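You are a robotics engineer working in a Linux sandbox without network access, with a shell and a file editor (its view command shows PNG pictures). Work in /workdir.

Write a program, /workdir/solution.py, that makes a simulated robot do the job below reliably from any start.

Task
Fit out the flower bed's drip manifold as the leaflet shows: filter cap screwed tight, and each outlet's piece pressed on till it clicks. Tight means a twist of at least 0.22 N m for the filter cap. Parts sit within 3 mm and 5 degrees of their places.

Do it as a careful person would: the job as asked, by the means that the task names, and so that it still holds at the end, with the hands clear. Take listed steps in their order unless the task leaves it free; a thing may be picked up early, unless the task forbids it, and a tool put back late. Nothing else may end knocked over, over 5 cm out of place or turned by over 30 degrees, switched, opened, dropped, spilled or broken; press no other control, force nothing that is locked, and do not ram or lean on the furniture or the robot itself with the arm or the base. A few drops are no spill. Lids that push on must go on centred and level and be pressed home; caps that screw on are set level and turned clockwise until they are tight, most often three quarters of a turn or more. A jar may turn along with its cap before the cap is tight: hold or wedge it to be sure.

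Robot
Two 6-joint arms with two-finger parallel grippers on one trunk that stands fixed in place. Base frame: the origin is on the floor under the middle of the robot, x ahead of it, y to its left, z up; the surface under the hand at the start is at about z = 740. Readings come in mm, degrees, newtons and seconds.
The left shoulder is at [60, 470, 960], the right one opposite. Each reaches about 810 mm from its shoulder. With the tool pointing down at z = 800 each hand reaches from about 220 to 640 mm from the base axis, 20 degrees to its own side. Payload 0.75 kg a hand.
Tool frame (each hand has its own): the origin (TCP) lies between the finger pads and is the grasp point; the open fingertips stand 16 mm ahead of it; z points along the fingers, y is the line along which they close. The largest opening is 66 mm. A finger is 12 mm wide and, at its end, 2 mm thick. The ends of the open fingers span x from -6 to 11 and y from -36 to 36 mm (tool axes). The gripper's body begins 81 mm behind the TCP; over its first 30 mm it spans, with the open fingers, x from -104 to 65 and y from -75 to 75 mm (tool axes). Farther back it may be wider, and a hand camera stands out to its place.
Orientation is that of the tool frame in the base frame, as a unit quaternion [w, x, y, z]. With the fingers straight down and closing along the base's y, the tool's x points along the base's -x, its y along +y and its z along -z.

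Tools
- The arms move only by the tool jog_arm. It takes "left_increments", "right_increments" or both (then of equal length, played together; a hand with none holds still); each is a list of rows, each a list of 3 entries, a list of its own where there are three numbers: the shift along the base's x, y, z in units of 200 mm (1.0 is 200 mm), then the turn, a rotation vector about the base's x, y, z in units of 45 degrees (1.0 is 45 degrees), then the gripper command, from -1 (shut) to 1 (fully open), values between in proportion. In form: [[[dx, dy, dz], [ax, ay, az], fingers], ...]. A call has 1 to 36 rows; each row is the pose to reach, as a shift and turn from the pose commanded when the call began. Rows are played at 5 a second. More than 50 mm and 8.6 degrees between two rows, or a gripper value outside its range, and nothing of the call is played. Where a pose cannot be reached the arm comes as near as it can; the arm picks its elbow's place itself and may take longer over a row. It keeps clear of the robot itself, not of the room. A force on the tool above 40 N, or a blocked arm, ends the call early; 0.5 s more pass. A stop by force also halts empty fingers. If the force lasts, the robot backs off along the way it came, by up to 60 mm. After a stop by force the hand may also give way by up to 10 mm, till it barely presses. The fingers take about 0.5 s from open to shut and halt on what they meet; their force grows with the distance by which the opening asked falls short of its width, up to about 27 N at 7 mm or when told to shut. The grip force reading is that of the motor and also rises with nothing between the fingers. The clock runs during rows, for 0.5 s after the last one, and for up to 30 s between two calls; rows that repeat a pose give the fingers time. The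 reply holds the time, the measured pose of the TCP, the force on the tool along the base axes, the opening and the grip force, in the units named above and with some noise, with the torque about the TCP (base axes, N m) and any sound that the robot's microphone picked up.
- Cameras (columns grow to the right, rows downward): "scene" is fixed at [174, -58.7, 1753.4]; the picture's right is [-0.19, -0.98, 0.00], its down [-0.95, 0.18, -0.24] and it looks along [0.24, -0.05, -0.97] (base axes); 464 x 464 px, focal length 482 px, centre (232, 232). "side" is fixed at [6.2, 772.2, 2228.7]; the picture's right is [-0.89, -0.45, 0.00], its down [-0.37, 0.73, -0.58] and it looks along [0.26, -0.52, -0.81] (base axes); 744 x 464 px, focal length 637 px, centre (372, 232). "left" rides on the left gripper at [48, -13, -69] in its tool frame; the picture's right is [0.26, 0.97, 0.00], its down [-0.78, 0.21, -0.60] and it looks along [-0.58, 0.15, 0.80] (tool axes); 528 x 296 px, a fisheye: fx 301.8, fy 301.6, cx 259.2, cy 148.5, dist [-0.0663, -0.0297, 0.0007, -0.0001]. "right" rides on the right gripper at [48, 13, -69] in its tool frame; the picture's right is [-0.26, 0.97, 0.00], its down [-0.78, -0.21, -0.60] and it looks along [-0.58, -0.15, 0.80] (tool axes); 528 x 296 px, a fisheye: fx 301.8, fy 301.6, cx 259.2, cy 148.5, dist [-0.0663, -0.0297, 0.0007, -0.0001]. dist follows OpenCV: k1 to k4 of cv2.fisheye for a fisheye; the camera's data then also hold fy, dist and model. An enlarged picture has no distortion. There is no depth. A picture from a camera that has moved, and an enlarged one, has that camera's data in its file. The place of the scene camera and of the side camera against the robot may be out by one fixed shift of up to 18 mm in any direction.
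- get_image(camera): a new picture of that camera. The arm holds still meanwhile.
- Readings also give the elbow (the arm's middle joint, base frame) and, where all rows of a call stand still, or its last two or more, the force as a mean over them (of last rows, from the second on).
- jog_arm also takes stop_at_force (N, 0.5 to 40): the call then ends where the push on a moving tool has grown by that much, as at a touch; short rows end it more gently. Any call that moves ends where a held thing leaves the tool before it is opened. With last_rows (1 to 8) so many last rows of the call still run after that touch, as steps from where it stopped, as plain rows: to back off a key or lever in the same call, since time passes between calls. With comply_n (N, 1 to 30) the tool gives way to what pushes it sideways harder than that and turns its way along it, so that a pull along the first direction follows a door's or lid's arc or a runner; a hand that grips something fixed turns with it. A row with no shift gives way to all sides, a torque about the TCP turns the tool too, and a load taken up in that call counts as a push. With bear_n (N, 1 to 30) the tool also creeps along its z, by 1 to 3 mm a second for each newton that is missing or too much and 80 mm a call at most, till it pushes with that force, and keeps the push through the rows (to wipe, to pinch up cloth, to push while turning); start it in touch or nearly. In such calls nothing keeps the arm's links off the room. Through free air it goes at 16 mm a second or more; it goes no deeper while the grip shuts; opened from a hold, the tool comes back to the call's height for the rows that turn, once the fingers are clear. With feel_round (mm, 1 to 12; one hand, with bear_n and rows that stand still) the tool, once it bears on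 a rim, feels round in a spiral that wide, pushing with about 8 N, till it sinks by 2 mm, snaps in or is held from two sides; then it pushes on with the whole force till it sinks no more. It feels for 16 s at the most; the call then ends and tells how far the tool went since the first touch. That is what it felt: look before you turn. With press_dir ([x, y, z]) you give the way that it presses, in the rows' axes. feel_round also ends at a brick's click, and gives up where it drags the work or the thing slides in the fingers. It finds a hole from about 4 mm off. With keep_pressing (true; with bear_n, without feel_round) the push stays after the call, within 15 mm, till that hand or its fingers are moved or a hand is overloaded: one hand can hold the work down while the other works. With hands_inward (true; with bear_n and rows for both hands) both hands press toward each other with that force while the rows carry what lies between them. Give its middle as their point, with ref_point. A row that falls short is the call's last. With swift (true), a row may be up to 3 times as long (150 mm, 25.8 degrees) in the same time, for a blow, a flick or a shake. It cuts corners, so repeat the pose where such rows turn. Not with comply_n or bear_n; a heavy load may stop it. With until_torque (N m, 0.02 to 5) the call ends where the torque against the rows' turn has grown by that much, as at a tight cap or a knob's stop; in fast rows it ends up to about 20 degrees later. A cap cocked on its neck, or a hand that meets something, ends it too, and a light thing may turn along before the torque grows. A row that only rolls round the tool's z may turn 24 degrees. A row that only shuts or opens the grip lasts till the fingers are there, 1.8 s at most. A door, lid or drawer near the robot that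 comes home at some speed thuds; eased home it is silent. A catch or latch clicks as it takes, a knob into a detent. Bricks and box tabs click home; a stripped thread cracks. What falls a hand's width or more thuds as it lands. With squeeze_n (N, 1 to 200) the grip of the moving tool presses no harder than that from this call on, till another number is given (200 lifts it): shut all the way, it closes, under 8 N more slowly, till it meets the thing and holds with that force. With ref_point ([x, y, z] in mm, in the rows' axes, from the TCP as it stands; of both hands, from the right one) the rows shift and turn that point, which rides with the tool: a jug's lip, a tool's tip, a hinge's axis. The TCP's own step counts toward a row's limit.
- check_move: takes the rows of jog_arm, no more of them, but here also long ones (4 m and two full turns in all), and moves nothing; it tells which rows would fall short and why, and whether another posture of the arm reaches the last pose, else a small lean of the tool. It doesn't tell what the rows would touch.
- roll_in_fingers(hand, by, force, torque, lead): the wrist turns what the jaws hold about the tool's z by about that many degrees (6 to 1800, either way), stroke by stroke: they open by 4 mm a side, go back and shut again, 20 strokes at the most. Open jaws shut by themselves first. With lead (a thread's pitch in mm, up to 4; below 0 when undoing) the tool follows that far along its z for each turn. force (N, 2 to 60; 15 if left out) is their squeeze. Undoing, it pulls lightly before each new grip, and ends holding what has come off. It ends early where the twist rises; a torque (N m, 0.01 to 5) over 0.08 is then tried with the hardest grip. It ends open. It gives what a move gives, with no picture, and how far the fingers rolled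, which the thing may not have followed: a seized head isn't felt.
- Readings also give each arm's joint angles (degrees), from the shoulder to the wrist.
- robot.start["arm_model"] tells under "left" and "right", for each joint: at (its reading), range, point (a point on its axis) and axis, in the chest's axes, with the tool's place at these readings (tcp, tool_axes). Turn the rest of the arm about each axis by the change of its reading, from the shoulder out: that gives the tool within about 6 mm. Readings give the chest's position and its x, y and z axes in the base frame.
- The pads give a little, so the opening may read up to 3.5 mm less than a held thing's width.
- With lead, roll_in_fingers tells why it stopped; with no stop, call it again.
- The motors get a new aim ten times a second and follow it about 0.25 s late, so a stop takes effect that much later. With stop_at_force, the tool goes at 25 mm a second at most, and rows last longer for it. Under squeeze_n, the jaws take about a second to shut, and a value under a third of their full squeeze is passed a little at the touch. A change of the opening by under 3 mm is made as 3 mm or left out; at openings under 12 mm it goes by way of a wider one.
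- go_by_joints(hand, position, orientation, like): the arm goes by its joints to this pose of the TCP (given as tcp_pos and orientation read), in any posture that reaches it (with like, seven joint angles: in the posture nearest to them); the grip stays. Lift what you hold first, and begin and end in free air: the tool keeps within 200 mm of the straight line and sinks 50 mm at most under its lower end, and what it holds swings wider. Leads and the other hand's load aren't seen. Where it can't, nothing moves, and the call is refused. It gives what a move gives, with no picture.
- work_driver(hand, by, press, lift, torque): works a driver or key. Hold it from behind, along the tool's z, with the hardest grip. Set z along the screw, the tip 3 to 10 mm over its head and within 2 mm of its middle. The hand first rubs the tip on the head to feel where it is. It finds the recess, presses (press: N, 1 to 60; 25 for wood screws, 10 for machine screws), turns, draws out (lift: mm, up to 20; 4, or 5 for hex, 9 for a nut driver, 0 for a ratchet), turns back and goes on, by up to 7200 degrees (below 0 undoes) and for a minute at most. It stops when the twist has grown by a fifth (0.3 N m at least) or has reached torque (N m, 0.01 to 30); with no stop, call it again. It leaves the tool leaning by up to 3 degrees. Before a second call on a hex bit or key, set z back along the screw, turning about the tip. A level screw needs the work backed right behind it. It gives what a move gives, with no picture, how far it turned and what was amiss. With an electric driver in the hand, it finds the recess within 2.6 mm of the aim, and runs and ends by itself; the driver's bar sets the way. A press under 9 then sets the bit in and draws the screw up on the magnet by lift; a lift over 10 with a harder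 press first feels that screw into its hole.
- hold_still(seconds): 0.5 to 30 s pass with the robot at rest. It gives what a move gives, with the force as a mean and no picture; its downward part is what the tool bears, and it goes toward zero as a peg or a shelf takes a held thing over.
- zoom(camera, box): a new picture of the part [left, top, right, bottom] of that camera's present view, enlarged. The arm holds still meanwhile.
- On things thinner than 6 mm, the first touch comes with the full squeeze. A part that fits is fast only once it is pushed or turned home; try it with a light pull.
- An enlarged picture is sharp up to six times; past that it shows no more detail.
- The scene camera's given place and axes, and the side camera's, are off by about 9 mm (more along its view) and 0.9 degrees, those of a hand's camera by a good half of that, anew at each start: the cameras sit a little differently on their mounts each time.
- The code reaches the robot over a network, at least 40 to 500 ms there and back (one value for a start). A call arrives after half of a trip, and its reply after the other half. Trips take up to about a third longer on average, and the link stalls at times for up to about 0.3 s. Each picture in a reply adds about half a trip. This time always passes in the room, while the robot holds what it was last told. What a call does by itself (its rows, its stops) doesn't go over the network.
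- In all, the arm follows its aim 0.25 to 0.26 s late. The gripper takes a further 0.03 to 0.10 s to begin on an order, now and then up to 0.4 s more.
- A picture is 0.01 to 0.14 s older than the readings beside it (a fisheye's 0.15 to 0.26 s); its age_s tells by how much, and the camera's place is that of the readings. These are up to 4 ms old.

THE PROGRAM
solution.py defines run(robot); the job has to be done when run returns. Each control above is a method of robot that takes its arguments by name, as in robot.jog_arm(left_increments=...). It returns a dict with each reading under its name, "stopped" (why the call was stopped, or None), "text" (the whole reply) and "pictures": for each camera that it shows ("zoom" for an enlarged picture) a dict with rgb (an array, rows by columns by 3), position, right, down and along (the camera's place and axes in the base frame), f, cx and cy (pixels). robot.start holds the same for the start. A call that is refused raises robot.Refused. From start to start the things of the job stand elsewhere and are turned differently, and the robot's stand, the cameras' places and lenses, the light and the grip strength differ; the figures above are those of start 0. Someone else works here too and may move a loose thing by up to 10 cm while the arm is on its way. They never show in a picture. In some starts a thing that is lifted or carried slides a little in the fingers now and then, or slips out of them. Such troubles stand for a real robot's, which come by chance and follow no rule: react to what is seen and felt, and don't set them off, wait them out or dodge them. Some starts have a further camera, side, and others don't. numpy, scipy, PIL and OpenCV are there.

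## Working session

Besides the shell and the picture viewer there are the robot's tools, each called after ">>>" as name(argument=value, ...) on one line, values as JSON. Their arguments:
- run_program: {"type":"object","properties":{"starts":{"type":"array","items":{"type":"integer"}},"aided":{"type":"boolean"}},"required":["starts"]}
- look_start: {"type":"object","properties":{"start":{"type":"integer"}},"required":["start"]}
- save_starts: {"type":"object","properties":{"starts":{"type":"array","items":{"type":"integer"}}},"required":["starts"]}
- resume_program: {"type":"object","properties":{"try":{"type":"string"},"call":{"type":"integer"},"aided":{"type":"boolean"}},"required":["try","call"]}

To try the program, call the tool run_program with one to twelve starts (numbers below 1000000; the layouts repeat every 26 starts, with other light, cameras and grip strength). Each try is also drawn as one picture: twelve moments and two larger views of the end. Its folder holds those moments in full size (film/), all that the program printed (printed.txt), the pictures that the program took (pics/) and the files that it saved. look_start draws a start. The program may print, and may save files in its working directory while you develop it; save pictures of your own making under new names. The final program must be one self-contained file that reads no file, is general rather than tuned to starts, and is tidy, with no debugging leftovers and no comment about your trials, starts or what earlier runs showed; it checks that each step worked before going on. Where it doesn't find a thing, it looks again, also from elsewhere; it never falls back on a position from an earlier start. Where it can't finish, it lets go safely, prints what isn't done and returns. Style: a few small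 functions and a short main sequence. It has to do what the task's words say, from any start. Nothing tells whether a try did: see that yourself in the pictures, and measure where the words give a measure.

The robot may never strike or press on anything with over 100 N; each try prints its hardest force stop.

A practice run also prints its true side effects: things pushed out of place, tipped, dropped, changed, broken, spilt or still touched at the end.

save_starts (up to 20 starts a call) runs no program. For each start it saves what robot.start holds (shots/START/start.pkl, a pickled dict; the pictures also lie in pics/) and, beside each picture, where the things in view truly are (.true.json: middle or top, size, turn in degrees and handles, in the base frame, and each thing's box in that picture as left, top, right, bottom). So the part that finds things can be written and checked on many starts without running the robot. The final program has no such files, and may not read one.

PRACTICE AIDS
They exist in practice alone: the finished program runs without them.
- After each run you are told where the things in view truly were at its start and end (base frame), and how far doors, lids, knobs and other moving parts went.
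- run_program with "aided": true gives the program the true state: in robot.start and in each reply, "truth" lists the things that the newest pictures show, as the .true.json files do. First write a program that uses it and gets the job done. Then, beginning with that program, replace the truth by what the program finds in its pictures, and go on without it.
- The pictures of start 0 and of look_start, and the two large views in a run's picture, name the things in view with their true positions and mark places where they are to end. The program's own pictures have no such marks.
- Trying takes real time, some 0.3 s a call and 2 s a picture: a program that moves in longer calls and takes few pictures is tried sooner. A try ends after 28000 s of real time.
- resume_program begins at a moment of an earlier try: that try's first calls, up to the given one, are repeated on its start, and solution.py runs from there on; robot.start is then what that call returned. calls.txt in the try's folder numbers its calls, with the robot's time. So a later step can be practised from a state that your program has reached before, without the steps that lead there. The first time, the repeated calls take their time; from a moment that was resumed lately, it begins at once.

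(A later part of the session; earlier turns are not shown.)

```bash
cd /workdir && cat src/90_job.py dev/m_s.py dev/dbg.py build.py dev/ed.py
```

```text
# ---------------------------------------------------------------- making a part fast
def see_on_seat(bench, arm, seat):
    """Where the part that was set on truly is, and where its seat is. A part that is gone counts as loose again."""
    kind, place = seat.kind, bench.see_seat(arm, seat)
    view = arm.look(apply(place, Z * (kind.length + kind.stages[-1]) / 2), kind.radius + 32)
    shape = kind.shape + Shape(kind.shape.edges[:0], bench.shape(but=seat).at(inv(seat.pose)).solids)
    seen = max((fit(view, shape, raised(place, height), (0.8, 0.8, 2, 1.5, 1.5, 0))
                for height in np.arange(0, kind.stages[-1] + 3, 5)), key=lambda f: f.share)
    DBG_IMG("on seat", seen)
    DBG("on seat", kind.name, seen.share, seen.count, DIFF(place, seen.pose, place))
    if seen.share < 0.35:
        raise Setback("the %s is not seen on its seat" % kind.name)
    return seen.pose, place


def poise(bench, seat):
    """Brings the fingertips over the face to be pressed. Returns the arm and its pose on the seated part."""
    kind, plans = seat.kind, []
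    face = apply(bench.manifold @ seat.pose, kind.face * Z)
    for arm, slant in product(bench.arms, UPRIGHT):
        poses = all_round(frame(turn((180 - slant) * Y), face), 5) @ shift((-9 if slant else -4.5, 0, -16))
        scores = merit(arm, poses, kind.span, bench.obstacles(but=seat), (-30, 40))
        plans.append(Plan(scores.max() * (1 - slant / 120) * (0.5 if arm.parked else 1), arm, poses[scores.argmax()]))
    plan = best(plans)
    if plan.merit <= 0:
        raise Setback("no arm can press on the " + kind.name)
    DBG("poise", plan.arm.side, plan.merit, np.degrees(np.arccos(-plan.pose[2, 2])))
    plan.arm.opening = 48
    bench.send(plan.arm, raised(plan.pose, kind.stages[-1] + 24))
    return plan.arm, inv(bench.manifold @ seat.pose) @ plan.pose


def press_home(bench, seat):
    """Presses on the piece with the fingertips, ever harder, until it clicks."""
    arm, tool = poise(bench, seat)
    kind, clicks = seat.kind, bench.clicks
    seen, place = see_on_seat(bench, arm, seat)
    goal = shift(apply(seen - place, kind.face * Z)) @ place @ tool
    arm.opening = kind.span
    arm.settle(raised(goal, kind.length - kind.face + 3), 0.8)
    arm.touch(raised(goal, -1), 2)
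    joints = arm.joints
    for forces in ((1, 8), (8, 13), (13, 19), (19, 25), (25, 31)):
        if bench.clicks > clicks or arm.press(joints, *forces) or arm.pose()[2, 3] < goal[2, 3] - 7:
            break
        DBG("press", forces[1], (arm.pose() - goal)[:3, 3], arm.reply.get(arm.side + "_mean force"))
    seat.fast = bench.clicks > clicks
    arm.touch(raised(goal, 25), 5)
    if not seat.fast:
        raise Setback("the %s has not clicked" % kind.name)


def bed_down(bench, seat):
    """Sees that the screen or the ring has gone right down, and nudges it down if not."""
    for _ in range(4):
        arm, tool = poise(bench, seat)
        seen, place = see_on_seat(bench, arm, seat)
        seat.fast = seen[2, 3] - place[2, 3] < 2.5 and norm(swing(seen[:3, 2], Z)) < 5
        if seat.fast:
            return
        arm.opening = seat.kind.span
        arm.settle(raised(place @ tool, seen[2, 3] - place[2, 3] + 5))
        arm.touch(raised(place @ tool, 1), 2)
        arm.touch(raised(place @ tool, seat.kind.stages[-1] + 24), 5)
    raise Setback("the %s does not go down" % seat.kind.name)


def screwing_stroke(bench, seat):
    """The arm, and the longest clear run of its poses on the cap (in the cap's frame), in clockwise order."""
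    place, plans = bench.manifold @ seat.pose, []
    for arm, slant in product(bench.arms, UPRIGHT):
        poses = all_round(frame(turn((180 - slant) * Y), 30 * Z), 6)[::-1] @ shift(-PAD * (slant > 0, 1, 1))
        scores = merit(arm, place @ poses, 58, bench.obstacles(but=seat))
        for count in (5, 9, 15, 23, 33, 45):
            worst = ndimage.minimum_filter1d(scores, count, mode="wrap")
            stroke = np.roll(poses, count // 2 - worst.argmax(), 0)[:count]
            plans.append(Plan(worst.max() * count ** 0.5 * (1 - slant / 100) * (0.7 if arm.parked else 1), arm, stroke))
    if best(plans).merit <= 0:
        raise Setback("no arm can turn the filter cap")
    return best(plans).arm, best(plans).pose


def screw_tight(bench, seat):
    """Turns the cap clockwise, stroke by stroke, until it is down on the ring and resists the full torque."""
    arm, stroke = screwing_stroke(bench, seat)
    arm.opening = 58
    bench.send(arm, raised(bench.manifold @ seat.pose @ stroke[0], 42))
    seen, place = see_on_seat(bench, arm, seat)
    height = seen[2, 3] - place[2, 3]
    DBG("stroke", arm.side, len(stroke), np.degrees(np.arccos(-stroke[0, 2, 2])), height)
    DBG_SCREW(bench, arm, seat, place, stroke, height)
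    seat.fast = True


# ---------------------------------------------------------------- the job
def recover(bench):
    """Frees and parks both hands, and finds everything anew."""
    for arm in bench.arms:
        if not arm.parked:
            if not holds_load(arm):
                arm.load = None
                arm.grip(arm.width + 9)
            if arm.pose()[2, 3] < TABLE + 150:
                arm.touch(raised(arm.pose(), 40), 6)
            if arm.load:
                put_aside(bench, arm)
    bench.take_stock()


def persist(bench, action, *arguments):
    """Does a step; after a setback it frees the hands, looks again and tries anew."""
    for attempt in range(7):
        try:
            if attempt:
                recover(bench)
            return action(bench, *arguments)
        except (Setback, bench.robot.Refused) as setback:
            print("Setback:", setback)
            DBG("SETBACK", setback)
    raise Setback("too many setbacks")


def fit_part(bench, seat):
    if seat not in bench.fitted:
        bring(bench, seat)
    if not seat.fast:
        {SCREEN: bed_down, RING: bed_down, CAP: screw_tight}.get(seat.kind, press_home)(bench, seat)


def run(robot):
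    steps = [(SCREEN, FILTER_X), (RING, FILTER_X), (CAP, FILTER_X), *zip(OUTLET_PIECES, OUTLET_X)]
    bench, seats = Bench(robot), [Part(kind, shift((x, 0, kind.seat))) for kind, x in steps]
    try:
        persist(bench, Bench.take_stock)
        persist(bench, move_hemmed_in, seats)
        for seat in seats:
            persist(bench, fit_part, seat)
        persist(bench, Bench.park)
    except Setback:
        print("Not done:", ", ".join(seat.kind.name for seat in seats if not seat.fast))
def DBG_SCREW(bench, arm, seat, place, stroke, height):
    top = apply(place, 45 * Z); fine = 0
    arm.settle(raised(place, height) @ stroke[0], .7)
    for n in range(40):
        arm.grip(0)
        k = 0
        while k < len(stroke) - 1:
            m = min(len(stroke) - 1 - k, max(3, int((height - 1.3) * 20)))
            drop = np.arange(1, m + 1) * 0.05
            base = raised(place, arm.pose()[2, 3] - (place @ stroke[0])[2, 3])
            path = arm.angles(np.array([raised(base, -d) @ p for d, p in zip(drop, stroke[k + 1:k + 1 + m])]))
            steps = np.diff(np.vstack([arm.joints, path]), axis=0); pull = np.sign(steps) * (abs(steps) > .03); pull[:, 1] = np.where(steps[:, 1] < -.03, -1, 1)
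            orders = arm.neutral(path) + pull * arm.band
            stop = arm.play([*orders, orders[-1], orders[-1], orders[-1]], until_torque=0.3 if m > 3 else 2)
            k += m; height -= drop[-1]; fine += height < 1.2
            DBG('turn', n, m, height, (arm.pose() - place @ stroke[k])[:3, 3].round(1), arm.joints[5] - path[-1, 5], 'M', arm.reply[arm.side + '_moment'], arm.width, stop)
            DBG_LOOK(arm, top)
            if fine > 26: break
        arm.grip(58)
        if fine > 26: break
        arm.follow(arm.angles(raised(place, max(height, 0)) @ stroke[::-1]))
    arm.glide(raised(arm.pose(), 40), 6)


import pickle, time, os
np.set_printoptions(precision=2, suppress=True, linewidth=250, legacy='1.25')
_LOG = open('log.txt', 'w'); _REC = open('rec.pkl', 'wb'); _S = {'t': 0, 'call': 0, 'fit': None}
def _f(x):
    return '%.2f' % x if isinstance(x, (float, np.floating)) else str(x).replace('array', '')
def DBG(*a):
    print('#%d %.0fs' % (_S['call'], _S['t']), *map(_f, a), file=_LOG, flush=True)
def DBG_SAVE(name, x):
    pickle.dump((name, _S['call'], x), _REC); _REC.flush()
def DBG_FIT(view, shape, guess, res, terms, support, ch):
    res.dbg = (view, terms[3], support, ch, guess)
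def DBG_IMG(name, *results):
    results = [r for r in results if hasattr(r, 'dbg')]
    if not results: return
    view = results[0].dbg[0]; im = np.clip(view.rgb * 1.2, 0, 255).astype(np.uint8)
    for r in results:
        for q, s in zip(np.round(r.dbg[1]).astype(int), r.dbg[2]): im[q[1], q[0]] = (0, 255, 255) if s > .4 else (255, 0, 255)
    cv2.imwrite('d%04d_%s.jpg' % (_S['call'], name.replace(' ', '_')), im[..., ::-1], [cv2.IMWRITE_JPEG_QUALITY, 92, cv2.IMWRITE_JPEG_SAMPLING_FACTOR, cv2.IMWRITE_JPEG_SAMPLING_FACTOR_444])
    DBG_SAVE('img', (name, view.pose, [(r.dbg[4], r.pose, r.share) for r in results], np.packbits(view.free)))
def DBG_NOTE(arm, r):
    _S['t'] = r['time']; h = arm.side
    DBG_SAVE('note', (h, r['time'], getattr(arm, 'order', None), arm.reading, r.get(h + '_mean force', r[h + '_wrist_force']), r[h + '_moment'], arm.width, r['stopped']))
    extra = [l for l in r['text'].split('\n') if not l.startswith(('time', 'left_', 'right_', 'chest', 'left joints allow', 'right joints allow', 'stops so far'))]
    if extra: DBG('TEXT', h, extra)
def DBG_FOLLOW(arm, path, pull, miss):
    DBG('   mv', arm.side[0], len(path), arm.pose(path[-1])[:3, 3].round(1), 'err', (arm.pose()[:3, 3] - arm.pose(path[-1])[:3, 3]).round(1), 'miss', miss, 'pull', pull[-1].round(1), 'bias', arm.bias, 'band', arm.band)
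class _Counted:
    def __init__(s, robot): s._r = robot; s.start = robot.start; s.Refused = robot.Refused
    def __getattr__(s, k):
        def call(**kw):
            _S['call'] += 1
            r = getattr(s._r, k)(**kw)
            if r.get('truth'): _S['truth'] = r['truth']; DBG_SAVE('truth', r['truth'])
            return r
        return call
def TRUTH(name):
    return [(t['centre'], t['tilt'], t['yaw']) for t in _S.get('truth', []) if t['name'] in name]
_run = run
def run(robot):
    t = time.time()
    try: _run(_Counted(robot))
    finally: DBG('real', time.time() - t, 'cpu', time.process_time())
def DBG_LOOK(arm, at):
    arm.look(at, 50); DBG('LOOK', [(t['name'], t['centre'], t['tilt'], t['yaw']) for t in _S.get('truth', []) if norm(np.subtract(t['centre'], at)[:2]) < 15])
def DIFF(a, b, pivot):
    d = inv(pivot) @ b @ inv(a) @ pivot
    return np.r_[d[:3, 3], turn_of(d[:3, :3])].round(1)
def DBG_LEAFLET(bench):
    v = bench.look("scene", apply(bench.leaflet @ LEAFLET_FACE, (141, 0, 0)), 230)
    q = v.project(apply(bench.leaflet @ LEAFLET_FACE, [(282, 211, 0), (282, -211, 0), (0, -211, 0), (0, 211, 0)]))
    H = cv2.getPerspectiveTransform(q.astype(np.float32), np.float32([(0, 0), (480, 0), (480, 320), (0, 320)]))
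    cv2.imwrite('leaflet.png', cv2.warpPerspective(np.clip(v.rgb * 1.2, 0, 255).astype(np.uint8), H, (480, 320))[..., ::-1])
import sys,glob,re
arg=sys.argv[1] if len(sys.argv)>1 else ''
s=''.join(open(f).read() for f in sorted(glob.glob('/workdir/src/*.py')))
if arg=='final':
    s=''.join(l for l in s.splitlines(True) if not l.strip().startswith('DBG'))
else:
    if arg: s+='\n\n'+open(arg).read()
    s+=open('/workdir/dev/dbg.py').read()
compile(s,'solution.py','exec')
open('/workdir/solution.py','w').write(s)
def sub(f,a,b):
    f='/workdir/src/'+[x for x in __import__('os').listdir('/workdir/src') if x.startswith(f)][0] if f[0].isdigit() else f
    s=open(f).read(); assert s.count(a)==1,(f,s.count(a),a); open(f,'w').write(s.replace(a,b))
def between(f,a,b,new):
    """replace from the start of a up to (not including) b; b=None: to the end"""
    f='/workdir/src/'+[x for x in __import__('os').listdir('/workdir/src') if x.startswith(f)][0] if f[0].isdigit() else f
    s=open(f).read(); assert s.count(a)==1,(f,s.count(a),a); i=s.index(a); j=len(s) if b is None else s.index(b,i+1); open(f,'w').write(s[:i]+new+s[j:])
```

```bash
cd /workdir && grep -v " mv " runs/018_start6/log.txt | cut -c1-220 | head -190
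```

```text
#7 18s furniture scene 0.66 [496.64  11.42 736.47] 139.86 0.80 [722.41 135.17 734.71] 4.90
#10 28s mount left 0.99 [ 47.28 -15.22 -76.54]
#11 28s sighting left 0.77 890.04 [46.43 26.75 93.14 -0.2  35.77  0.36]
#13 35s sighting left 0.67 405.06 [ 75.9   36.89  62.   -31.24  83.75  98.52]
#16 44s sighting left 0.63 588.97 [  21.09   35.79   62.34   17.59   82.49 -101.13]
#18 52s sighting left 0.60 572.42 [ 72.17   7.8  108.25 -32.86  51.54  71.65]
#20 59s sighting left 0.67 742.43 [ 25.24   8.63 107.86  19.95  51.79 -73.  ]
#22 64s sighting left 0.76 901.79 [ 48.48  -5.3  124.87  -5.86  33.63  -1.64]
#25 80s mount right 0.50 [ 52.91  11.32 -72.78]
#26 80s sighting right 0.71 431.82 [48.   27.12 92.23 -0.35 36.04  0.32]
#28 86s mount right 0.90 [ 52.93  11.79 -72.45]
#29 86s sighting right 0.59 537.88 [ 73.21  21.94  86.73 -19.84  57.61  65.66]
#31 93s sighting right 0.58 375.14 [ 20.44  23.25  85.23  26.83  58.62 -62.58]
#33 98s sighting right 0.59 465.09 [ 53.91   9.18 106.47   3.69  38.55   1.4 ]
#35 103s sighting right 0.71 471.81 [ 51.8   35.89  76.12 -19.18  51.55  60.36]
#37 109s sighting right 0.66 488.90 [ 41.75  35.06  78.01  26.8   51.7  -57.61]
#38 118s calibrated [495.64  10.8  740.  ] 140.90 [([-2.5 ,  0.16, -0.7 ,  6.66,  2.33,  0.7 ]), ([ 1.11,  0.23, -0.22, -3.39,  0.73, -1.83])] [([-0.15, -0.07, -0.29]), ([-0.88, -0.68,  0.45])] [0.68 0.9  0.68 2.06 0.7  
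#39 118s camera scene 0.68
#40 118s camera side 0.44
#42 118s recognise [ 588.93 -368.29  754.  ] [(0.75, 'sprayer', ([-0.5,  0.9,  0. ]))]
#43 118s recognise [387.66 266.39 754.  ] [(0.73, 'filter screen', ([0., 0., 1.]))]
#44 118s recognise [ 568.93 -178.09  754.  ] [(0.93, 'red dripper', ([ 1. , -0.3,  0. ]))]
#45 118s recognise [ 507.79 -271.97  754.  ] [(0.93, 'red dripper', ([-1. , -0.3,  0. ]))]
#46 118s recognise [585.44 216.49 754.  ] [(0.91, 'sealing ring', ([0., 0., 1.]))]
#47 118s recognise [ 523.1  -353.19  754.  ] [(0.88, 'green dripper', ([ 1. , -0.1,  0. ]))]
#48 118s recognise [ 321.8  -356.92  754.  ] [(0.91, 'bubbler', ([-0.8,  0.6,  0. ]))]
#49 118s recognise [483.12 266.29 754.  ] [(0.71, 'filter cap', ([0., 0., 1.]))]
#50 118s recognise [ 632.46 -189.55  754.  ] [(0.91, 'stopper', ([0., 0., 1.]))]
#50 118s PLAN filter screen left 0.23 False
#53 139s pick filter screen 0.65 [-0.7 -1.5  0.4  0.   0.   0. ]
#60 152s hold filter screen 0.89 147.48 [ 1.1 -0.2 -1.7  0.7 -2.7 -0.8] width 20.40
#64 167s seat 0.81 136.88 [-0.8  0.3 -0.   0.2 -0.2  0. ]
#65 167s hold filter screen 0.91 148.54 [ 0.2 -0.1 -0.3 -0.1  0.2  0.1] width 20.40
#72 184s lower filter screen 32 [-0.52  0.19 33.54] w 20.40
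#74 191s lower filter screen 1 [-0.94 -0.26  0.67] w 20.40
#75 191s hold filter screen 0.40 65.60 [ 0.  -0.1 -0.2 -0.3 -1.8  0.2] width 20.40
#75 191s lowered [-0.7  -0.35  1.48] 1.82
#78 197s poise left 0.40 52.00
#80 201s seat 0.75 142.52 [-0.8  0.3 -0.4  0.1 -0.2  0.1]
#81 201s on seat filter screen 0.80 110.14 [-0.2  0.2  0.1 -0.1  2.2 -0. ]
#81 201s PLAN sealing ring left 0.40 True
#83 209s pick sealing ring 0.89 [-0.8 -0.3  1.7  0.   0.   0. ]
#89 223s hold sealing ring 0.94 234.09 [-0.8  0.   0.9 -0.9 -0.9  0. ] width 41.20
#91 230s hold sealing ring 0.95 232.60 [-0.   0.   0.1  0.1 -0.2  0.2] width 41.20
#95 240s PLAN sealing ring right 0.54 False
#100 260s pick sealing ring 0.81 [-1.   0.8 -2.   0.  -0.   0. ]
#107 276s hold sealing ring 0.66 179.79 [8.6 1.  4.  0.1 7.  2.8] width 41.00
#110 285s seat 0.62 110.84 [ 0.1 -1.4  0.3  0.  -0.  -0.2]
#111 285s hold sealing ring 0.01 2.82 [-0.4  0.  -0.2 -0.1 -2.   0. ] width 41.00
#111 285s SETBACK the sealing ring is not seen in the fingers
#121 313s furniture scene 0.68 [495.39  10.88 739.9 ] 140.86 0.79 [719.34 138.37 737.72] 5.71
#123 313s recognise [ 588.93 -368.29  754.  ] [(0.75, 'sprayer', ([-0.5,  0.9,  0. ]))]
#124 313s recognise [ 568.87 -178.18  754.  ] [(0.94, 'red dripper', ([ 1. , -0.3,  0. ]))]
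#125 313s recognise [ 507.57 -271.95  754.  ] [(0.92, 'red dripper', ([-1. , -0.3,  0. ]))]
#126 313s recognise [315.79  -0.59 754.  ] [(0.76, 'sealing ring', ([0., 0., 1.]))]
#127 313s recognise [ 523.1  -353.19  754.  ] [(0.88, 'green dripper', ([ 1. , -0.1,  0. ]))]
#128 313s recognise [ 321.8  -356.92  754.  ] [(0.9, 'bubbler', ([-0.8,  0.6,  0. ]))]
#129 313s recognise [483.03 265.97 754.  ] [(0.71, 'filter cap', ([0., 0., 1.]))]
#130 313s recognise [ 632.21 -189.54  754.  ] [(0.93, 'stopper', ([0., 0., 1.]))]
#130 313s PLAN sealing ring right 0.54 False
#133 331s pick sealing ring 0.00 [0. 0. 0. 0. 0. 0.]
#133 331s SETBACK the sealing ring is not where it was
#140 347s furniture scene 0.68 [495.39  10.88 739.91] 140.86 0.79 [719.33 138.37 737.73] 5.71
#142 347s recognise [ 588.93 -368.29  754.  ] [(0.75, 'sprayer', ([-0.5,  0.9,  0. ]))]
#143 347s recognise [ 568.87 -178.18  754.  ] [(0.93, 'red dripper', ([ 1. , -0.3,  0. ]))]
#144 347s recognise [ 507.79 -271.97  754.  ] [(0.92, 'red dripper', ([-1. , -0.3,  0. ]))]
#145 347s recognise [269.65  83.71 754.  ] [(0.9, 'sealing ring', ([0., 0., 1.]))]
#146 347s recognise [ 523.31 -353.22  754.  ] [(0.88, 'green dripper', ([ 1. , -0.1,  0. ]))]
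#147 347s recognise [ 321.77 -356.88  754.  ] [(0.9, 'bubbler', ([-0.8,  0.6,  0. ]))]
#148 347s recognise [482.99 266.11 754.  ] [(0.7, 'filter cap', ([0., 0., 1.]))]
#149 347s recognise [ 632.46 -189.55  754.  ] [(0.93, 'stopper', ([0., 0., 1.]))]
#149 347s PLAN sealing ring right 0.52 False
#152 365s pick sealing ring 0.86 [ 1.3 -0.2  0.7  0.   0.   0. ]
#158 379s hold sealing ring 0.91 214.69 [-1.3 -0.1  0.6  0.5 -0.8 -0.2] width 41.20
#162 390s seat 0.55 228.51 [ 0.2 -1.9 -0.2 -0.1 -0.2 -0. ]
#163 390s hold sealing ring 0.89 208.48 [-0.  -0.   0.1  0.  -0.2 -0.4] width 41.20
#165 398s lower sealing ring 26 [-1.03  0.29 24.4 ] w 46.40
#168 404s lower sealing ring 22.50 [-0.25 -0.45 23.65] w 46.40
#169 404s hold sealing ring 0.64 151.27 [ 0.8  0.2 -1.7 -0.1  0.7 -0.1] width 46.40
#169 404s lowered [-2.37 -1.54 25.15] 0.76
#172 410s poise right 0.24 28.00
#174 412s seat 0.66 242.01 [-0.2 -1.1 -0.7 -0.2 -0.4 -0.2]
#175 412s on seat sealing ring 0.66 111.03 [-0.4  0.8  0.3 -0.7  0.3 -0. ]
#175 412s PLAN filter cap left 0.39 False
#179 431s pick filter cap 0.86 [ 0.2 -0.5 -0.   0.   0.   0. ]
#186 443s hold filter cap 0.65 121.25 [ 0.1 -0.1 -0.7 -0.2 -0.4 -0.1] width 45.20
#190 457s seat 0.70 234.42 [-1.2  0.4 -0.2  0.5 -0.3  0.2]
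#191 457s hold filter cap 0.56 104.30 [ 0.  -0.   0.3 -0.1  0.5 -0. ] width 45.20
#197 473s lower filter cap 17 [-1.05  1.5  14.19] w 45.20
#199 478s lower filter cap 8.50 [-0.16 -0.22 10.98] w 45.20
#200 478s hold filter cap 0.57 106.71 [ 0.  -0.   0.  -0.1 -0.1 -0. ] width 45.20
#200 478s lowered [-1.14  0.24 11.52] 0.23
#208 510s seat 0.69 407.19 [-0.1 -2.4 -0.3 -0.1 -0.1 -0.2]
#209 510s on seat filter cap 0.76 160.89 [ 0.2 -0.9  8.9  0.2  0.1 -0. ]
#209 510s stroke right 15 36.00 8.93
#217 530s turn 0 14 8.23 [-1.9  1.4  8.4] 0.36 M [0.5, -0.07, 0.26] 45.20 None
#218 530s LOOK [('filter screen', [581.0, -56.0, 811.0], 0, 29.0), ('sealing ring', [581.0, -56.0, 804.0], 0, 107.0), ('filter cap', [582.0, -56.0, 839.0], 0, 18.0)]
#224 546s turn 1 14 7.53 [-1.5  1.2 14.8] 0.32 M [0.45, -0.13, 0.24] 45.80 None
#225 546s LOOK [('filter screen', [581.0, -56.0, 811.0], 0, 29.0), ('sealing ring', [582.0, -56.0, 804.0], 0, 107.0), ('filter cap', [582.0, -56.0, 838.0], 0, -67.0)]
#231 561s turn 2 14 6.83 [-0.6  1.3 12.9] -0.36 M [0.29, -0.23, 0.29] 45.80 None
#232 561s LOOK [('filter screen', [582.0, -56.0, 811.0], 0, 29.0), ('sealing ring', [582.0, -56.0, 804.0], 0, 107.0), ('filter cap', [583.0, -56.0, 837.0], 0, -151.0)]
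#238 576s turn 3 14 6.13 [-2.2  1.4  8.4] 0.40 M [0.39, -0.17, 0.2] 44.80 None
#239 576s LOOK [('filter screen', [581.0, -56.0, 811.0], 0, 29.0), ('sealing ring', [582.0, -57.0, 804.0], 0, 107.0), ('filter cap', [582.0, -56.0, 837.0], 0, 126.0)]
#245 591s turn 4 14 5.43 [-1.2  0.8  5.6] 0.18 M [0.35, 0.11, 0.21] 44.40 None
#246 591s LOOK [('filter screen', [581.0, -56.0, 811.0], 0, 29.0), ('sealing ring', [581.0, -57.0, 804.0], 0, 107.0), ('filter cap', [582.0, -56.0, 836.0], 0, 42.0)]
#252 607s turn 5 14 4.73 [-0.9  1.   6.7] 0.15 M [0.39, -0.07, 0.24] 45.00 None
#253 607s LOOK [('filter screen', [581.0, -56.0, 811.0], 0, 29.0), ('sealing ring', [581.0, -57.0, 804.0], 0, 107.0), ('filter cap', [582.0, -56.0, 835.0], 0, -43.0)]
#259 622s turn 6 14 4.03 [-2.4  1.6 -1.6] 0.59 M [0.52, -0.06, 0.19] 45.60 None
#260 622s LOOK [('filter screen', [581.0, -55.0, 811.0], 0, 29.0), ('sealing ring', [581.0, -56.0, 804.0], 0, 107.0), ('filter cap', [582.0, -56.0, 835.0], 0, -128.0)]
#266 637s turn 7 14 3.33 [-1.4  1.5  4.6] 0.37 M [0.41, -0.02, 0.2] 45.80 None
#267 637s LOOK [('filter screen', [581.0, -55.0, 811.0], 0, 29.0), ('sealing ring', [582.0, -56.0, 804.0], 0, 107.0), ('filter cap', [582.0, -56.0, 834.0], 0, 148.0)]
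#273 653s turn 8 14 2.63 [-1.5  1.3  3.2] 0.48 M [0.52, -0.09, 0.21] 45.20 None
#274 653s LOOK [('filter screen', [581.0, -55.0, 811.0], 0, 29.0), ('sealing ring', [582.0, -56.0, 804.0], 0, 107.0), ('filter cap', [582.0, -56.0, 833.0], 0, 64.0)]
#280 669s turn 9 14 1.93 [-1.7  1.1  1.6] 0.55 M [0.45, 0.05, 0.19] 44.40 None
#281 669s LOOK [('filter screen', [581.0, -56.0, 811.0], 0, 29.0), ('sealing ring', [581.0, -57.0, 804.0], 0, 107.0), ('filter cap', [582.0, -56.0, 833.0], 0, -21.0)]
#287 685s turn 10 12 1.33 [-2.   0.6  2. ] 0.40 M [0.34, 0.06, 0.19] 44.60 None
#288 685s LOOK [('filter screen', [581.0, -56.0, 811.0], 0, 29.0), ('sealing ring', [581.0, -57.0, 804.0], 0, 107.0), ('filter cap', [581.0, -56.0, 832.0], 0, -94.0)]
#289 686s turn 10 2 1.23 [-1.9  0.9  1.7] 0.34 M [0.31, 0.02, 0.22] 44.60 None
#290 686s LOOK [('filter screen', [581.0, -56.0, 811.0], 0, 29.0), ('sealing ring', [581.0, -57.0, 804.0], 0, 107.0), ('filter cap', [581.0, -56.0, 832.0], 0, -106.0)]
#296 699s turn 11 3 1.08 [-0.7 -0.7  0.4] 0.38 M [0.03, 0.67, 0.27] 45.40 None
#297 699s LOOK [('filter screen', [581.0, -56.0, 811.0], 0, 29.0), ('sealing ring', [581.0, -57.0, 804.0], 0, 107.0), ('filter cap', [581.0, -56.0, 832.0], 0, -125.0)]
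#298 701s turn 11 3 0.93 [-1.1 -0.3  0.3] 0.61 M [-0.04, 0.6, 0.09] 45.20 None
#299 701s LOOK [('filter screen', [581.0, -56.0, 811.0], 0, 29.0), ('sealing ring', [581.0, -56.0, 804.0], 0, 107.0), ('filter cap', [581.0, -56.0, 832.0], 0, -143.0)]
#300 703s turn 11 3 0.78 [-1.4  0.5 -0.1] 0.18 M [0.55, -0.15, 0.12] 45.20 None
#301 703s LOOK [('filter screen', [582.0, -55.0, 811.0], 0, 29.0), ('sealing ring', [582.0, -56.0, 804.0], 0, 107.0), ('filter cap', [582.0, -56.0, 831.0], 0, -161.0)]
#302 705s turn 11 3 0.63 [-1.9  1.3 -0.6] 0.15 M [0.47, -0.16, 0.18] 45.20 None
#303 705s LOOK [('filter screen', [582.0, -55.0, 811.0], 0, 29.0), ('sealing ring', [582.0, -56.0, 804.0], 0, 107.0), ('filter cap', [582.0, -56.0, 831.0], 0, -179.0)]
#304 707s turn 11 2 0.53 [-2.1  1.7 -0.7] 0.40 M [0.43, -0.08, 0.21] 45.20 None
#305 707s LOOK [('filter screen', [582.0, -55.0, 811.0], 0, 29.0), ('sealing ring', [582.0, -56.0, 804.0], 0, 107.0), ('filter cap', [582.0, -56.0, 831.0], 0, 169.0)]
#311 720s turn 12 3 0.38 [-0.2 -0.8  0.9] -0.23 M [0.06, 0.36, 0.22] 45.80 None
#312 720s LOOK [('filter screen', [581.0, -55.0, 811.0], 0, 29.0), ('sealing ring', [581.0, -56.0, 804.0], 0, 107.0), ('filter cap', [582.0, -56.0, 831.0], 0, 151.0)]
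#313 722s turn 12 3 0.23 [-1.  -0.1  0.8] 0.55 M [-0.06, 0.47, 0.09] 45.80 None
#314 722s LOOK [('filter screen', [581.0, -55.0, 811.0], 0, 29.0), ('sealing ring', [581.0, -56.0, 804.0], 0, 107.0), ('filter cap', [582.0, -56.0, 831.0], 0, 133.0)]
#315 724s turn 12 3 0.08 [-1.5  0.6  0.3] -0.03 M [0.53, -0.13, 0.06] 45.80 None
#316 724s LOOK [('filter screen', [582.0, -55.0, 811.0], 0, 29.0), ('sealing ring', [582.0, -56.0, 804.0], 0, 107.0), ('filter cap', [582.0, -56.0, 831.0], 0, 115.0)]
#317 726s turn 12 3 -0.07 [-2.   1.4 -0.1] 0.11 M [0.54, -0.13, 0.17] 45.80 None
#318 726s LOOK [('filter screen', [582.0, -55.0, 811.0], 0, 29.0), ('sealing ring', [582.0, -56.0, 804.0], 0, 107.0), ('filter cap', [582.0, -56.0, 831.0], 0, 97.0)]
#319 728s turn 12 2 -0.17 [-2.   2.1  0. ] -0.19 M [0.62, -0.07, 0.42] 45.80 None
#320 728s LOOK [('filter screen', [582.0, -55.0, 811.0], 0, 29.0), ('sealing ring', [582.0, -56.0, 804.0], 0, 107.0), ('filter cap', [582.0, -56.0, 830.0], 0, 85.0)]
#326 741s turn 13 3 -0.32 [ 0.3  0.3 -0.3] -1.83 M [0.01, 0.35, 0.86] 44.80 None
#327 741s LOOK [('filter screen', [581.0, -55.0, 811.0], 0, 29.0), ('sealing ring', [581.0, -56.0, 804.0], 0, 107.0), ('filter cap', [582.0, -56.0, 830.0], 0, 82.0)]
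#328 743s turn 13 3 -0.47 [-1.5 -0.5 -0.6] -0.98 M [-0.12, 0.61, 0.49] 44.20 None
#329 743s LOOK [('filter screen', [585.0, -52.0, 811.0], 0, 30.0), ('sealing ring', [585.0, -53.0, 804.0], 0, 107.0), ('filter cap', [585.0, -52.0, 830.0], 0, 82.0)]
#330 745s turn 13 3 -0.62 [-4.7  2.5 -1.3] 0.72 M [0.43, 0.05, 0.2] 39.60 None
#331 745s LOOK []
#332 747s turn 13 3 -0.77 [-9.3  7.9 -1.4] 0.35 M [0.2, 0.09, 0.19] 31.40 None
#333 747s LOOK []
#334 749s TEXT right ['stopped in row 2 (right hand): the held thing left the tool; the commanded pose is now the measured one']
#334 749s turn 13 2 -0.87 [-10.3   5.8 -14.9] -0.86 M [-0.32, 0.1, -0.18] 0.00 stopped in row 2 (right hand): the held thing left the tool; the commanded pose is now the measured one
#335 749s LOOK []
#341 762s TEXT right ['stopped in row 4 (right hand): the force on the tool passed its limit at 40 N (the readings are from after the stop); the commanded pose is now the measured one']
#341 762s turn 14 3 -1.02 [ 9.5  5.5 59.3] -16.15 M [-0.15, 0.03, 0.01] 0.00 stopped in row 4 (right hand): the force on the tool passed its limit at 40 N (the readings are from after the stop); the commanded pose is now
#342 762s LOOK []
#343 765s turn 14 3 -1.17 [ 3.3  2.2 68.7] 0.28 M [-0.17, 0.35, 0.09] 0.00 None
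#344 765s LOOK []
#345 767s turn 14 3 -1.32 [ 2.  -0.5 76.6] 0.07 M [-0.05, 0.18, -0.02] 0.00 None
#346 767s LOOK []
#347 769s turn 14 3 -1.47 [ 2.2  0.3 84.7] -0.22 M [0.31, -0.1, 0.15] 0.00 None
#348 769s LOOK []
#349 771s turn 14 2 -1.57 [ 2.4  2.1 93.7] -1.42 M [0.33, -0.13, 0.18] 0.00 None
#350 771s LOOK []
#356 787s turn 15 3 -1.72 [ 1.9  2.4 22.7] -0.59 M [-0.08, 0.35, 0.22] 0.00 None
#357 787s LOOK []
#358 789s turn 15 3 -1.87 [ 1.7  2.  31.6] 0.07 M [-0.12, 0.29, 0.04] 0.00 None
#359 789s LOOK []
#360 791s turn 15 3 -2.02 [ 0.7  1.5 38.5] 0.03 M [0.26, -0.16, 0.09] 0.00 None
#361 791s LOOK []
#362 793s turn 15 3 -2.17 [ 0.6  2.1 45.5] 0.12 M [0.31, -0.11, 0.15] 0.00 None
#363 793s LOOK []
#364 795s turn 15 2 -2.27 [ 0.7  2.4 53.5] -0.74 M [0.3, -0.11, 0.18] 0.00 None
#365 795s LOOK []
#371 810s turn 16 3 -2.42 [ 1.8  4.2 26.4] -0.11 M [-0.07, 0.35, 0.18] 0.00 None
#372 810s LOOK []
#373 812s turn 16 3 -2.57 [ 1.   3.3 33.9] 0.52 M [-0.17, 0.35, 0.1] 0.00 None
#374 812s LOOK []
#377 819s PLAN red dripper right 0.59 True
#379 826s pick red dripper 0.95 [-1.5 -0.9 -1.2  0.   0.   0.2]
#386 842s SETBACK the fingers do not get round the red dripper
#393 858s furniture scene 0.59 [509.67  19.97 740.01] 145.69 0.79 [719.33 138.36 737.75] 5.71
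#395 858s recognise [ 588.93 -368.29  754.  ] [(0.75, 'sprayer', ([-0.5,  0.9,  0. ]))]
#396 858s recognise [ 568.87 -178.18  754.  ] [(0.93, 'red dripper', ([ 1. , -0.3,  0. ]))]
#397 858s recognise [ 507.75 -271.98  754.  ] [(0.93, 'red dripper', ([-1. , -0.3,  0. ]))]
#398 858s recognise [ 523.31 -353.22  754.  ] [(0.88, 'green dripper', ([ 1. , -0.1,  0. ]))]
#399 858s recognise [ 321.77 -356.88  754.  ] [(0.9, 'bubbler', ([-0.8,  0.6,  0. ]))]
#400 858s recognise [ 632.46 -189.55  754.  ] [(0.91, 'stopper', ([0., 0., 1.]))]
#400 858s PLAN red dripper right 0.62 True
#403 876s pick red dripper 0.94 [-1.3 -0.6 -1.5  0.   0.   0.1]
#415 898s hold red dripper 0.95 213.82 [ 0.8 -0.1 -0.8  0.3  0.2  0.1] width 19.00
#418 907s hold red dripper 0.95 215.43 [ 0.1  0.  -0.1 -0.  -0.1 -0.1] width 19.00
#422 916s PLAN red dripper right 0.76 False
```

```bash
cd /workdir; grep -v " mv " runs/018_start6/log.txt | grep -v recognise | cut -c1-200 | sed -n '150,260p'; grep -n "^#37[7-9]\|^#38[0-6]" runs/018_start6/log.txt | cut -c1-260
```

```text
#374 812s LOOK []
#377 819s PLAN red dripper right 0.59 True
#379 826s pick red dripper 0.95 [-1.5 -0.9 -1.2  0.   0.   0.2]
#386 842s SETBACK the fingers do not get round the red dripper
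#393 858s furniture scene 0.59 [509.67  19.97 740.01] 145.69 0.79 [719.33 138.36 737.75] 5.71
#400 858s PLAN red dripper right 0.62 True
#403 876s pick red dripper 0.94 [-1.3 -0.6 -1.5  0.   0.   0.1]
#415 898s hold red dripper 0.95 213.82 [ 0.8 -0.1 -0.8  0.3  0.2  0.1] width 19.00
#418 907s hold red dripper 0.95 215.43 [ 0.1  0.  -0.1 -0.  -0.1 -0.1] width 19.00
#422 916s PLAN red dripper right 0.76 False
#425 928s pick red dripper 0.95 [ 0.6 -3.5 -2.4  0.  -0.  -1.2]
#434 944s hold red dripper 0.95 182.76 [ 0.6 -0.2  0.3  0.9 -0.9 -1.7] width 20.40
#438 956s seat 0.68 322.37 [-0.8 -0.6  0.1 -0.1 -0.  -0.1]
#439 956s hold red dripper 0.85 163.18 [ 0.2 -0.  -0.4  0.1 -2.1 -0.1] width 20.40
#442 964s lower red dripper 1.20 [ 1.97 -0.06  0.22] w 20.40
#443 964s hold red dripper 0.85 162.40 [ 0.  -0.  -0.   0.1  0.2 -0.2] width 20.40
#443 964s lowered [ 1.   -0.11  0.49] 1.16
#446 970s poise right 0.63 36.00
#448 974s seat 0.60 317.72 [-0.8 -1.2 -0.1 -0.3 -0.   0. ]
#449 974s on seat red dripper 0.82 251.45 [-0.6 -0.1  1.4 -0.1  0.3 -0. ]
#457 994s press 8 [ 2.11 -0.41 -0.65] [8.37, 9.76, 16.04]
#458 996s TEXT right ['heard: snap']
#458 996s press 13 [ 1.82 -0.54 -1.58] [7.3, 8.13, 19.64]
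#459 1000s PLAN sprayer right 0.66 False
#461 1008s pick sprayer 0.83 [-1.3 -1.5 -0.6 -0.  -0.   0.4]
#472 1028s hold sprayer 0.67 195.52 [ 0.3 -0.1  0.3  0.3  0.6 -0.4] width 16.40
#476 1042s seat 0.70 429.18 [-1.3 -0.7 -0.5  0.1 -0.  -0. ]
#477 1042s hold sprayer 0.66 192.90 [ 0.1  0.1 -0.   0.1  0.6  0.2] width 16.40
#481 1050s lower sprayer 1.20 [0.64 0.51 5.44] w 16.40
#485 1058s seat 0.71 416.69 [-1.3 -1.4 -0.5 -0.1 -0.1 -0.1]
#486 1058s hold sprayer 0.68 198.28 [ 0.  -0.1 -0.   0.4  1.4 -0.8] width 16.40
#488 1063s lower sprayer 1.20 [0.04 0.22 1.18] w 16.40
#489 1063s hold sprayer 0.70 203.14 [ 0.1 -0.  -0.  -0.  -0.1  0.1] width 16.40
#489 1063s lowered [-1.25 -0.1   1.31] 0.57
#492 1070s poise right 0.66 36.00
#494 1076s seat 0.71 496.64 [-0.8 -1.2 -0.1 -0.1 -0.1 -0. ]
#495 1076s on seat sprayer 0.84 273.58 [ 0.7  1.3  3.7 -0.6  0.7 -0. ]
#502 1091s TEXT right ['heard: snap']
#502 1091s press 8 [ 2.18 -0.88 -3.22] [12.52, 15.04, 15.13]
#503 1094s PLAN green dripper right 0.51 False
#505 1101s pick green dripper 0.93 [-1.  -1.6 -2.   0.   0.   0. ]
#514 1118s hold green dripper 0.77 143.10 [ 0.7 -0.2 -0.6  0.2 -0.2  0. ] width 20.40
#518 1130s seat 0.74 603.37 [-0.9 -1.2 -0.2 -0.1 -0.1 -0.1]
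#519 1130s hold green dripper 0.63 118.11 [-0.  -0.   0.3  0.   0.1  0.1] width 20.40
#526 1144s lower green dripper 1.20 [2.1  0.11 3.47] w 20.40
#527 1144s hold green dripper 0.59 110.44 [-0.  -0.   0.1 -0.  -0.4  0. ] width 20.40
#527 1144s lowered [0.77 0.13 3.13] 0.94
#530 1150s poise right 0.61 36.00
#532 1157s seat 0.74 707.95 [-1.1 -1.4  0.3 -0.2  0.1  0.1]
#533 1157s on seat green dripper 0.82 251.51 [-0.4 -1.1  0.8 -0.2  0.5 -0. ]
#540 1172s press 8 [ 2.55  0.07 -0.34] [2.67, 2.49, 12.74]
#541 1175s TEXT right ['heard: snap']
#541 1175s press 13 [ 2.06 -0.21 -1.12] [-2.86, -4.77, 16.12]
#542 1178s PLAN bubbler right 0.67 True
#545 1190s pick bubbler 0.86 [-0.9  0.4 -0.2  0.   0.  -0.4]
#552 1205s SETBACK the fingers do not get round the bubbler
#558 1218s furniture scene 0.72 [509.82  19.76 739.96] 145.68 0.79 [719.34 138.38 737.72] 5.71
#562 1218s PLAN bubbler right 0.67 True
#564 1232s pick bubbler 0.86 [-1.1  0.6 -0.2 -0.  -0.  -0.2]
#571 1246s SETBACK the fingers do not get round the bubbler
#577 1260s furniture scene 0.72 [509.82  19.76 739.96] 145.69 0.79 [719.34 138.38 737.74] 5.71
#581 1260s PLAN bubbler right 0.67 True
#583 1273s pick bubbler 0.86 [-0.9  0.8 -0.3  0.   0.  -0.1]
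#590 1288s SETBACK the fingers do not get round the bubbler
#596 1301s furniture scene 0.72 [509.81  19.76 739.96] 145.68 0.79 [719.36 138.38 737.69] 5.71
#600 1301s PLAN bubbler right 0.67 True
#602 1314s pick bubbler 0.87 [-0.8  0.7 -0.1 -0.  -0.  -0.1]
#609 1329s SETBACK the fingers do not get round the bubbler
#615 1342s furniture scene 0.72 [509.81  19.76 739.95] 145.68 0.79 [719.33 138.38 737.74] 5.71
#619 1342s PLAN bubbler right 0.67 True
#621 1356s pick bubbler 0.86 [-0.7  0.7 -0.1  0.   0.  -0.1]
#628 1371s SETBACK the fingers do not get round the bubbler
#634 1384s furniture scene 0.72 [509.81  19.76 739.96] 145.68 0.79 [719.34 138.36 737.73] 5.71
#638 1384s PLAN bubbler right 0.67 True
#640 1398s pick bubbler 0.85 [-0.6  0.7 -0.3  0.  -0.  -0.1]
#647 1414s SETBACK the fingers do not get round the bubbler
#653 1427s furniture scene 0.72 [509.81  19.76 739.95] 145.68 0.79 [719.33 138.36 737.75] 5.71
#657 1427s PLAN bubbler right 0.67 True
#659 1440s pick bubbler 0.86 [-1.3  0.5 -0.3 -0.   0.  -0.2]
#666 1455s SETBACK the fingers do not get round the bubbler
#666 1455s real 1127.39 cpu 95.77
286:#377 819s    mv r 7 [575.6 -57.6 920.9] err [0.9 3.6 5.6] miss [-0.    0.04  0.5   0.5   0.15 -0.5 ] pull [ 0. -1. -1. -1.  1.  1.] bias [ 0.39  0.15  0.32 -0.23 -0.32 -0.08] band [0.07 1.44 0.27 0.05 0.27 0.28]
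287:#377 819s PLAN red dripper right 0.59 True
288:#378 826s    mv r 21 [ 568.1 -178.1  800.7] err [-1.2  4.1  4.2] miss [-0.02 -0.5   0.5  -0.5  -0.5   0.5 ] pull [-1.  1. -1. -1. -1.  1.] bias [ 0.39  0.16  0.45 -0.1  -0.29 -0.21] band [0.07 1.43 0.2  0.04 0.29 0.21]
289:#379 826s pick red dripper 0.95 [-1.5 -0.9 -1.2  0.   0.   0.2]
290:#380 829s    mv r 4 [ 566.6 -179.1  781.5] err [-0.2  4.3  7.1] miss [ 0.01 -0.03  0.5  -0.5  -0.5   0.5 ] pull [ 1.  1.  1. -1. -1.  1.] bias [ 0.39  0.03  0.57 -0.23 -0.41 -0.08] band [0.07 1.36 0.18 0.12 0.37 0.28]
291:#381 831s    mv r 2 [ 566.6 -179.1  781.5] err [-0.6  3.8  7.1] miss [ 0.  -0.   0.5 -0.5 -0.5  0.5] pull [ 0. -0.  1. -1. -1.  1.] bias [ 0.39  0.03  0.7  -0.35 -0.54  0.04] band [0.07 1.35 0.26 0.19 0.4  0.32]
292:#382 833s    mv r 2 [ 566.6 -179.1  781.5] err [0.1 2.4 5.9] miss [-0.  -0.   0.5 -0.5 -0.5  0.5] pull [ 0.  0.  1. -1. -1.  1.] bias [ 0.39  0.03  0.82 -0.48 -0.66  0.17] band [0.07 1.35 0.33 0.2  0.4  0.32]
293:#383 835s    mv r 2 [ 566.6 -179.1  781.5] err [-0.6  2.4  4.3] miss [-0.  -0.   0.5 -0.5 -0.5  0.5] pull [-0. -0.  1. -1. -1.  1.] bias [ 0.39  0.03  0.95 -0.6  -0.79  0.29] band [0.07 1.35 0.41 0.2  0.4  0.32]
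294:#384 837s    mv r 1 [ 566.6 -179.1  781.5] err [-0.4  2.3  4.4] miss [ 0.  -0.   0.5 -0.5 -0.5  0.5] pull [-0. -0.  1. -1. -1.  1.] bias [ 0.39  0.03  1.   -0.73 -0.91  0.42] band [0.07 1.35 0.48 0.2  0.4  0.32]
295:#385 839s    mv r 1 [ 566.6 -179.1  781.5] err [-1.2  1.1  3.4] miss [ 0.   0.   0.5 -0.5 -0.5  0.5] pull [ 0. -0.  1. -1. -1.  1.] bias [ 0.39  0.03  1.   -0.85 -1.    0.54] band [0.07 1.35 0.56 0.2  0.4  0.32]
296:#386 842s    mv r 6 [ 566.6 -179.1  759.5] err [0.5 1.  6.3] miss [ 0.08  0.09  0.5  -0.5  -0.5   0.5 ] pull [ 1.  1.  1. -1. -1.  1.] bias [ 0.39  0.03  1.   -0.98 -1.    0.67] band [0.07 1.35 0.63 0.2  0.4  0.32]
297:#386 842s SETBACK the fingers do not get round the red dripper
```

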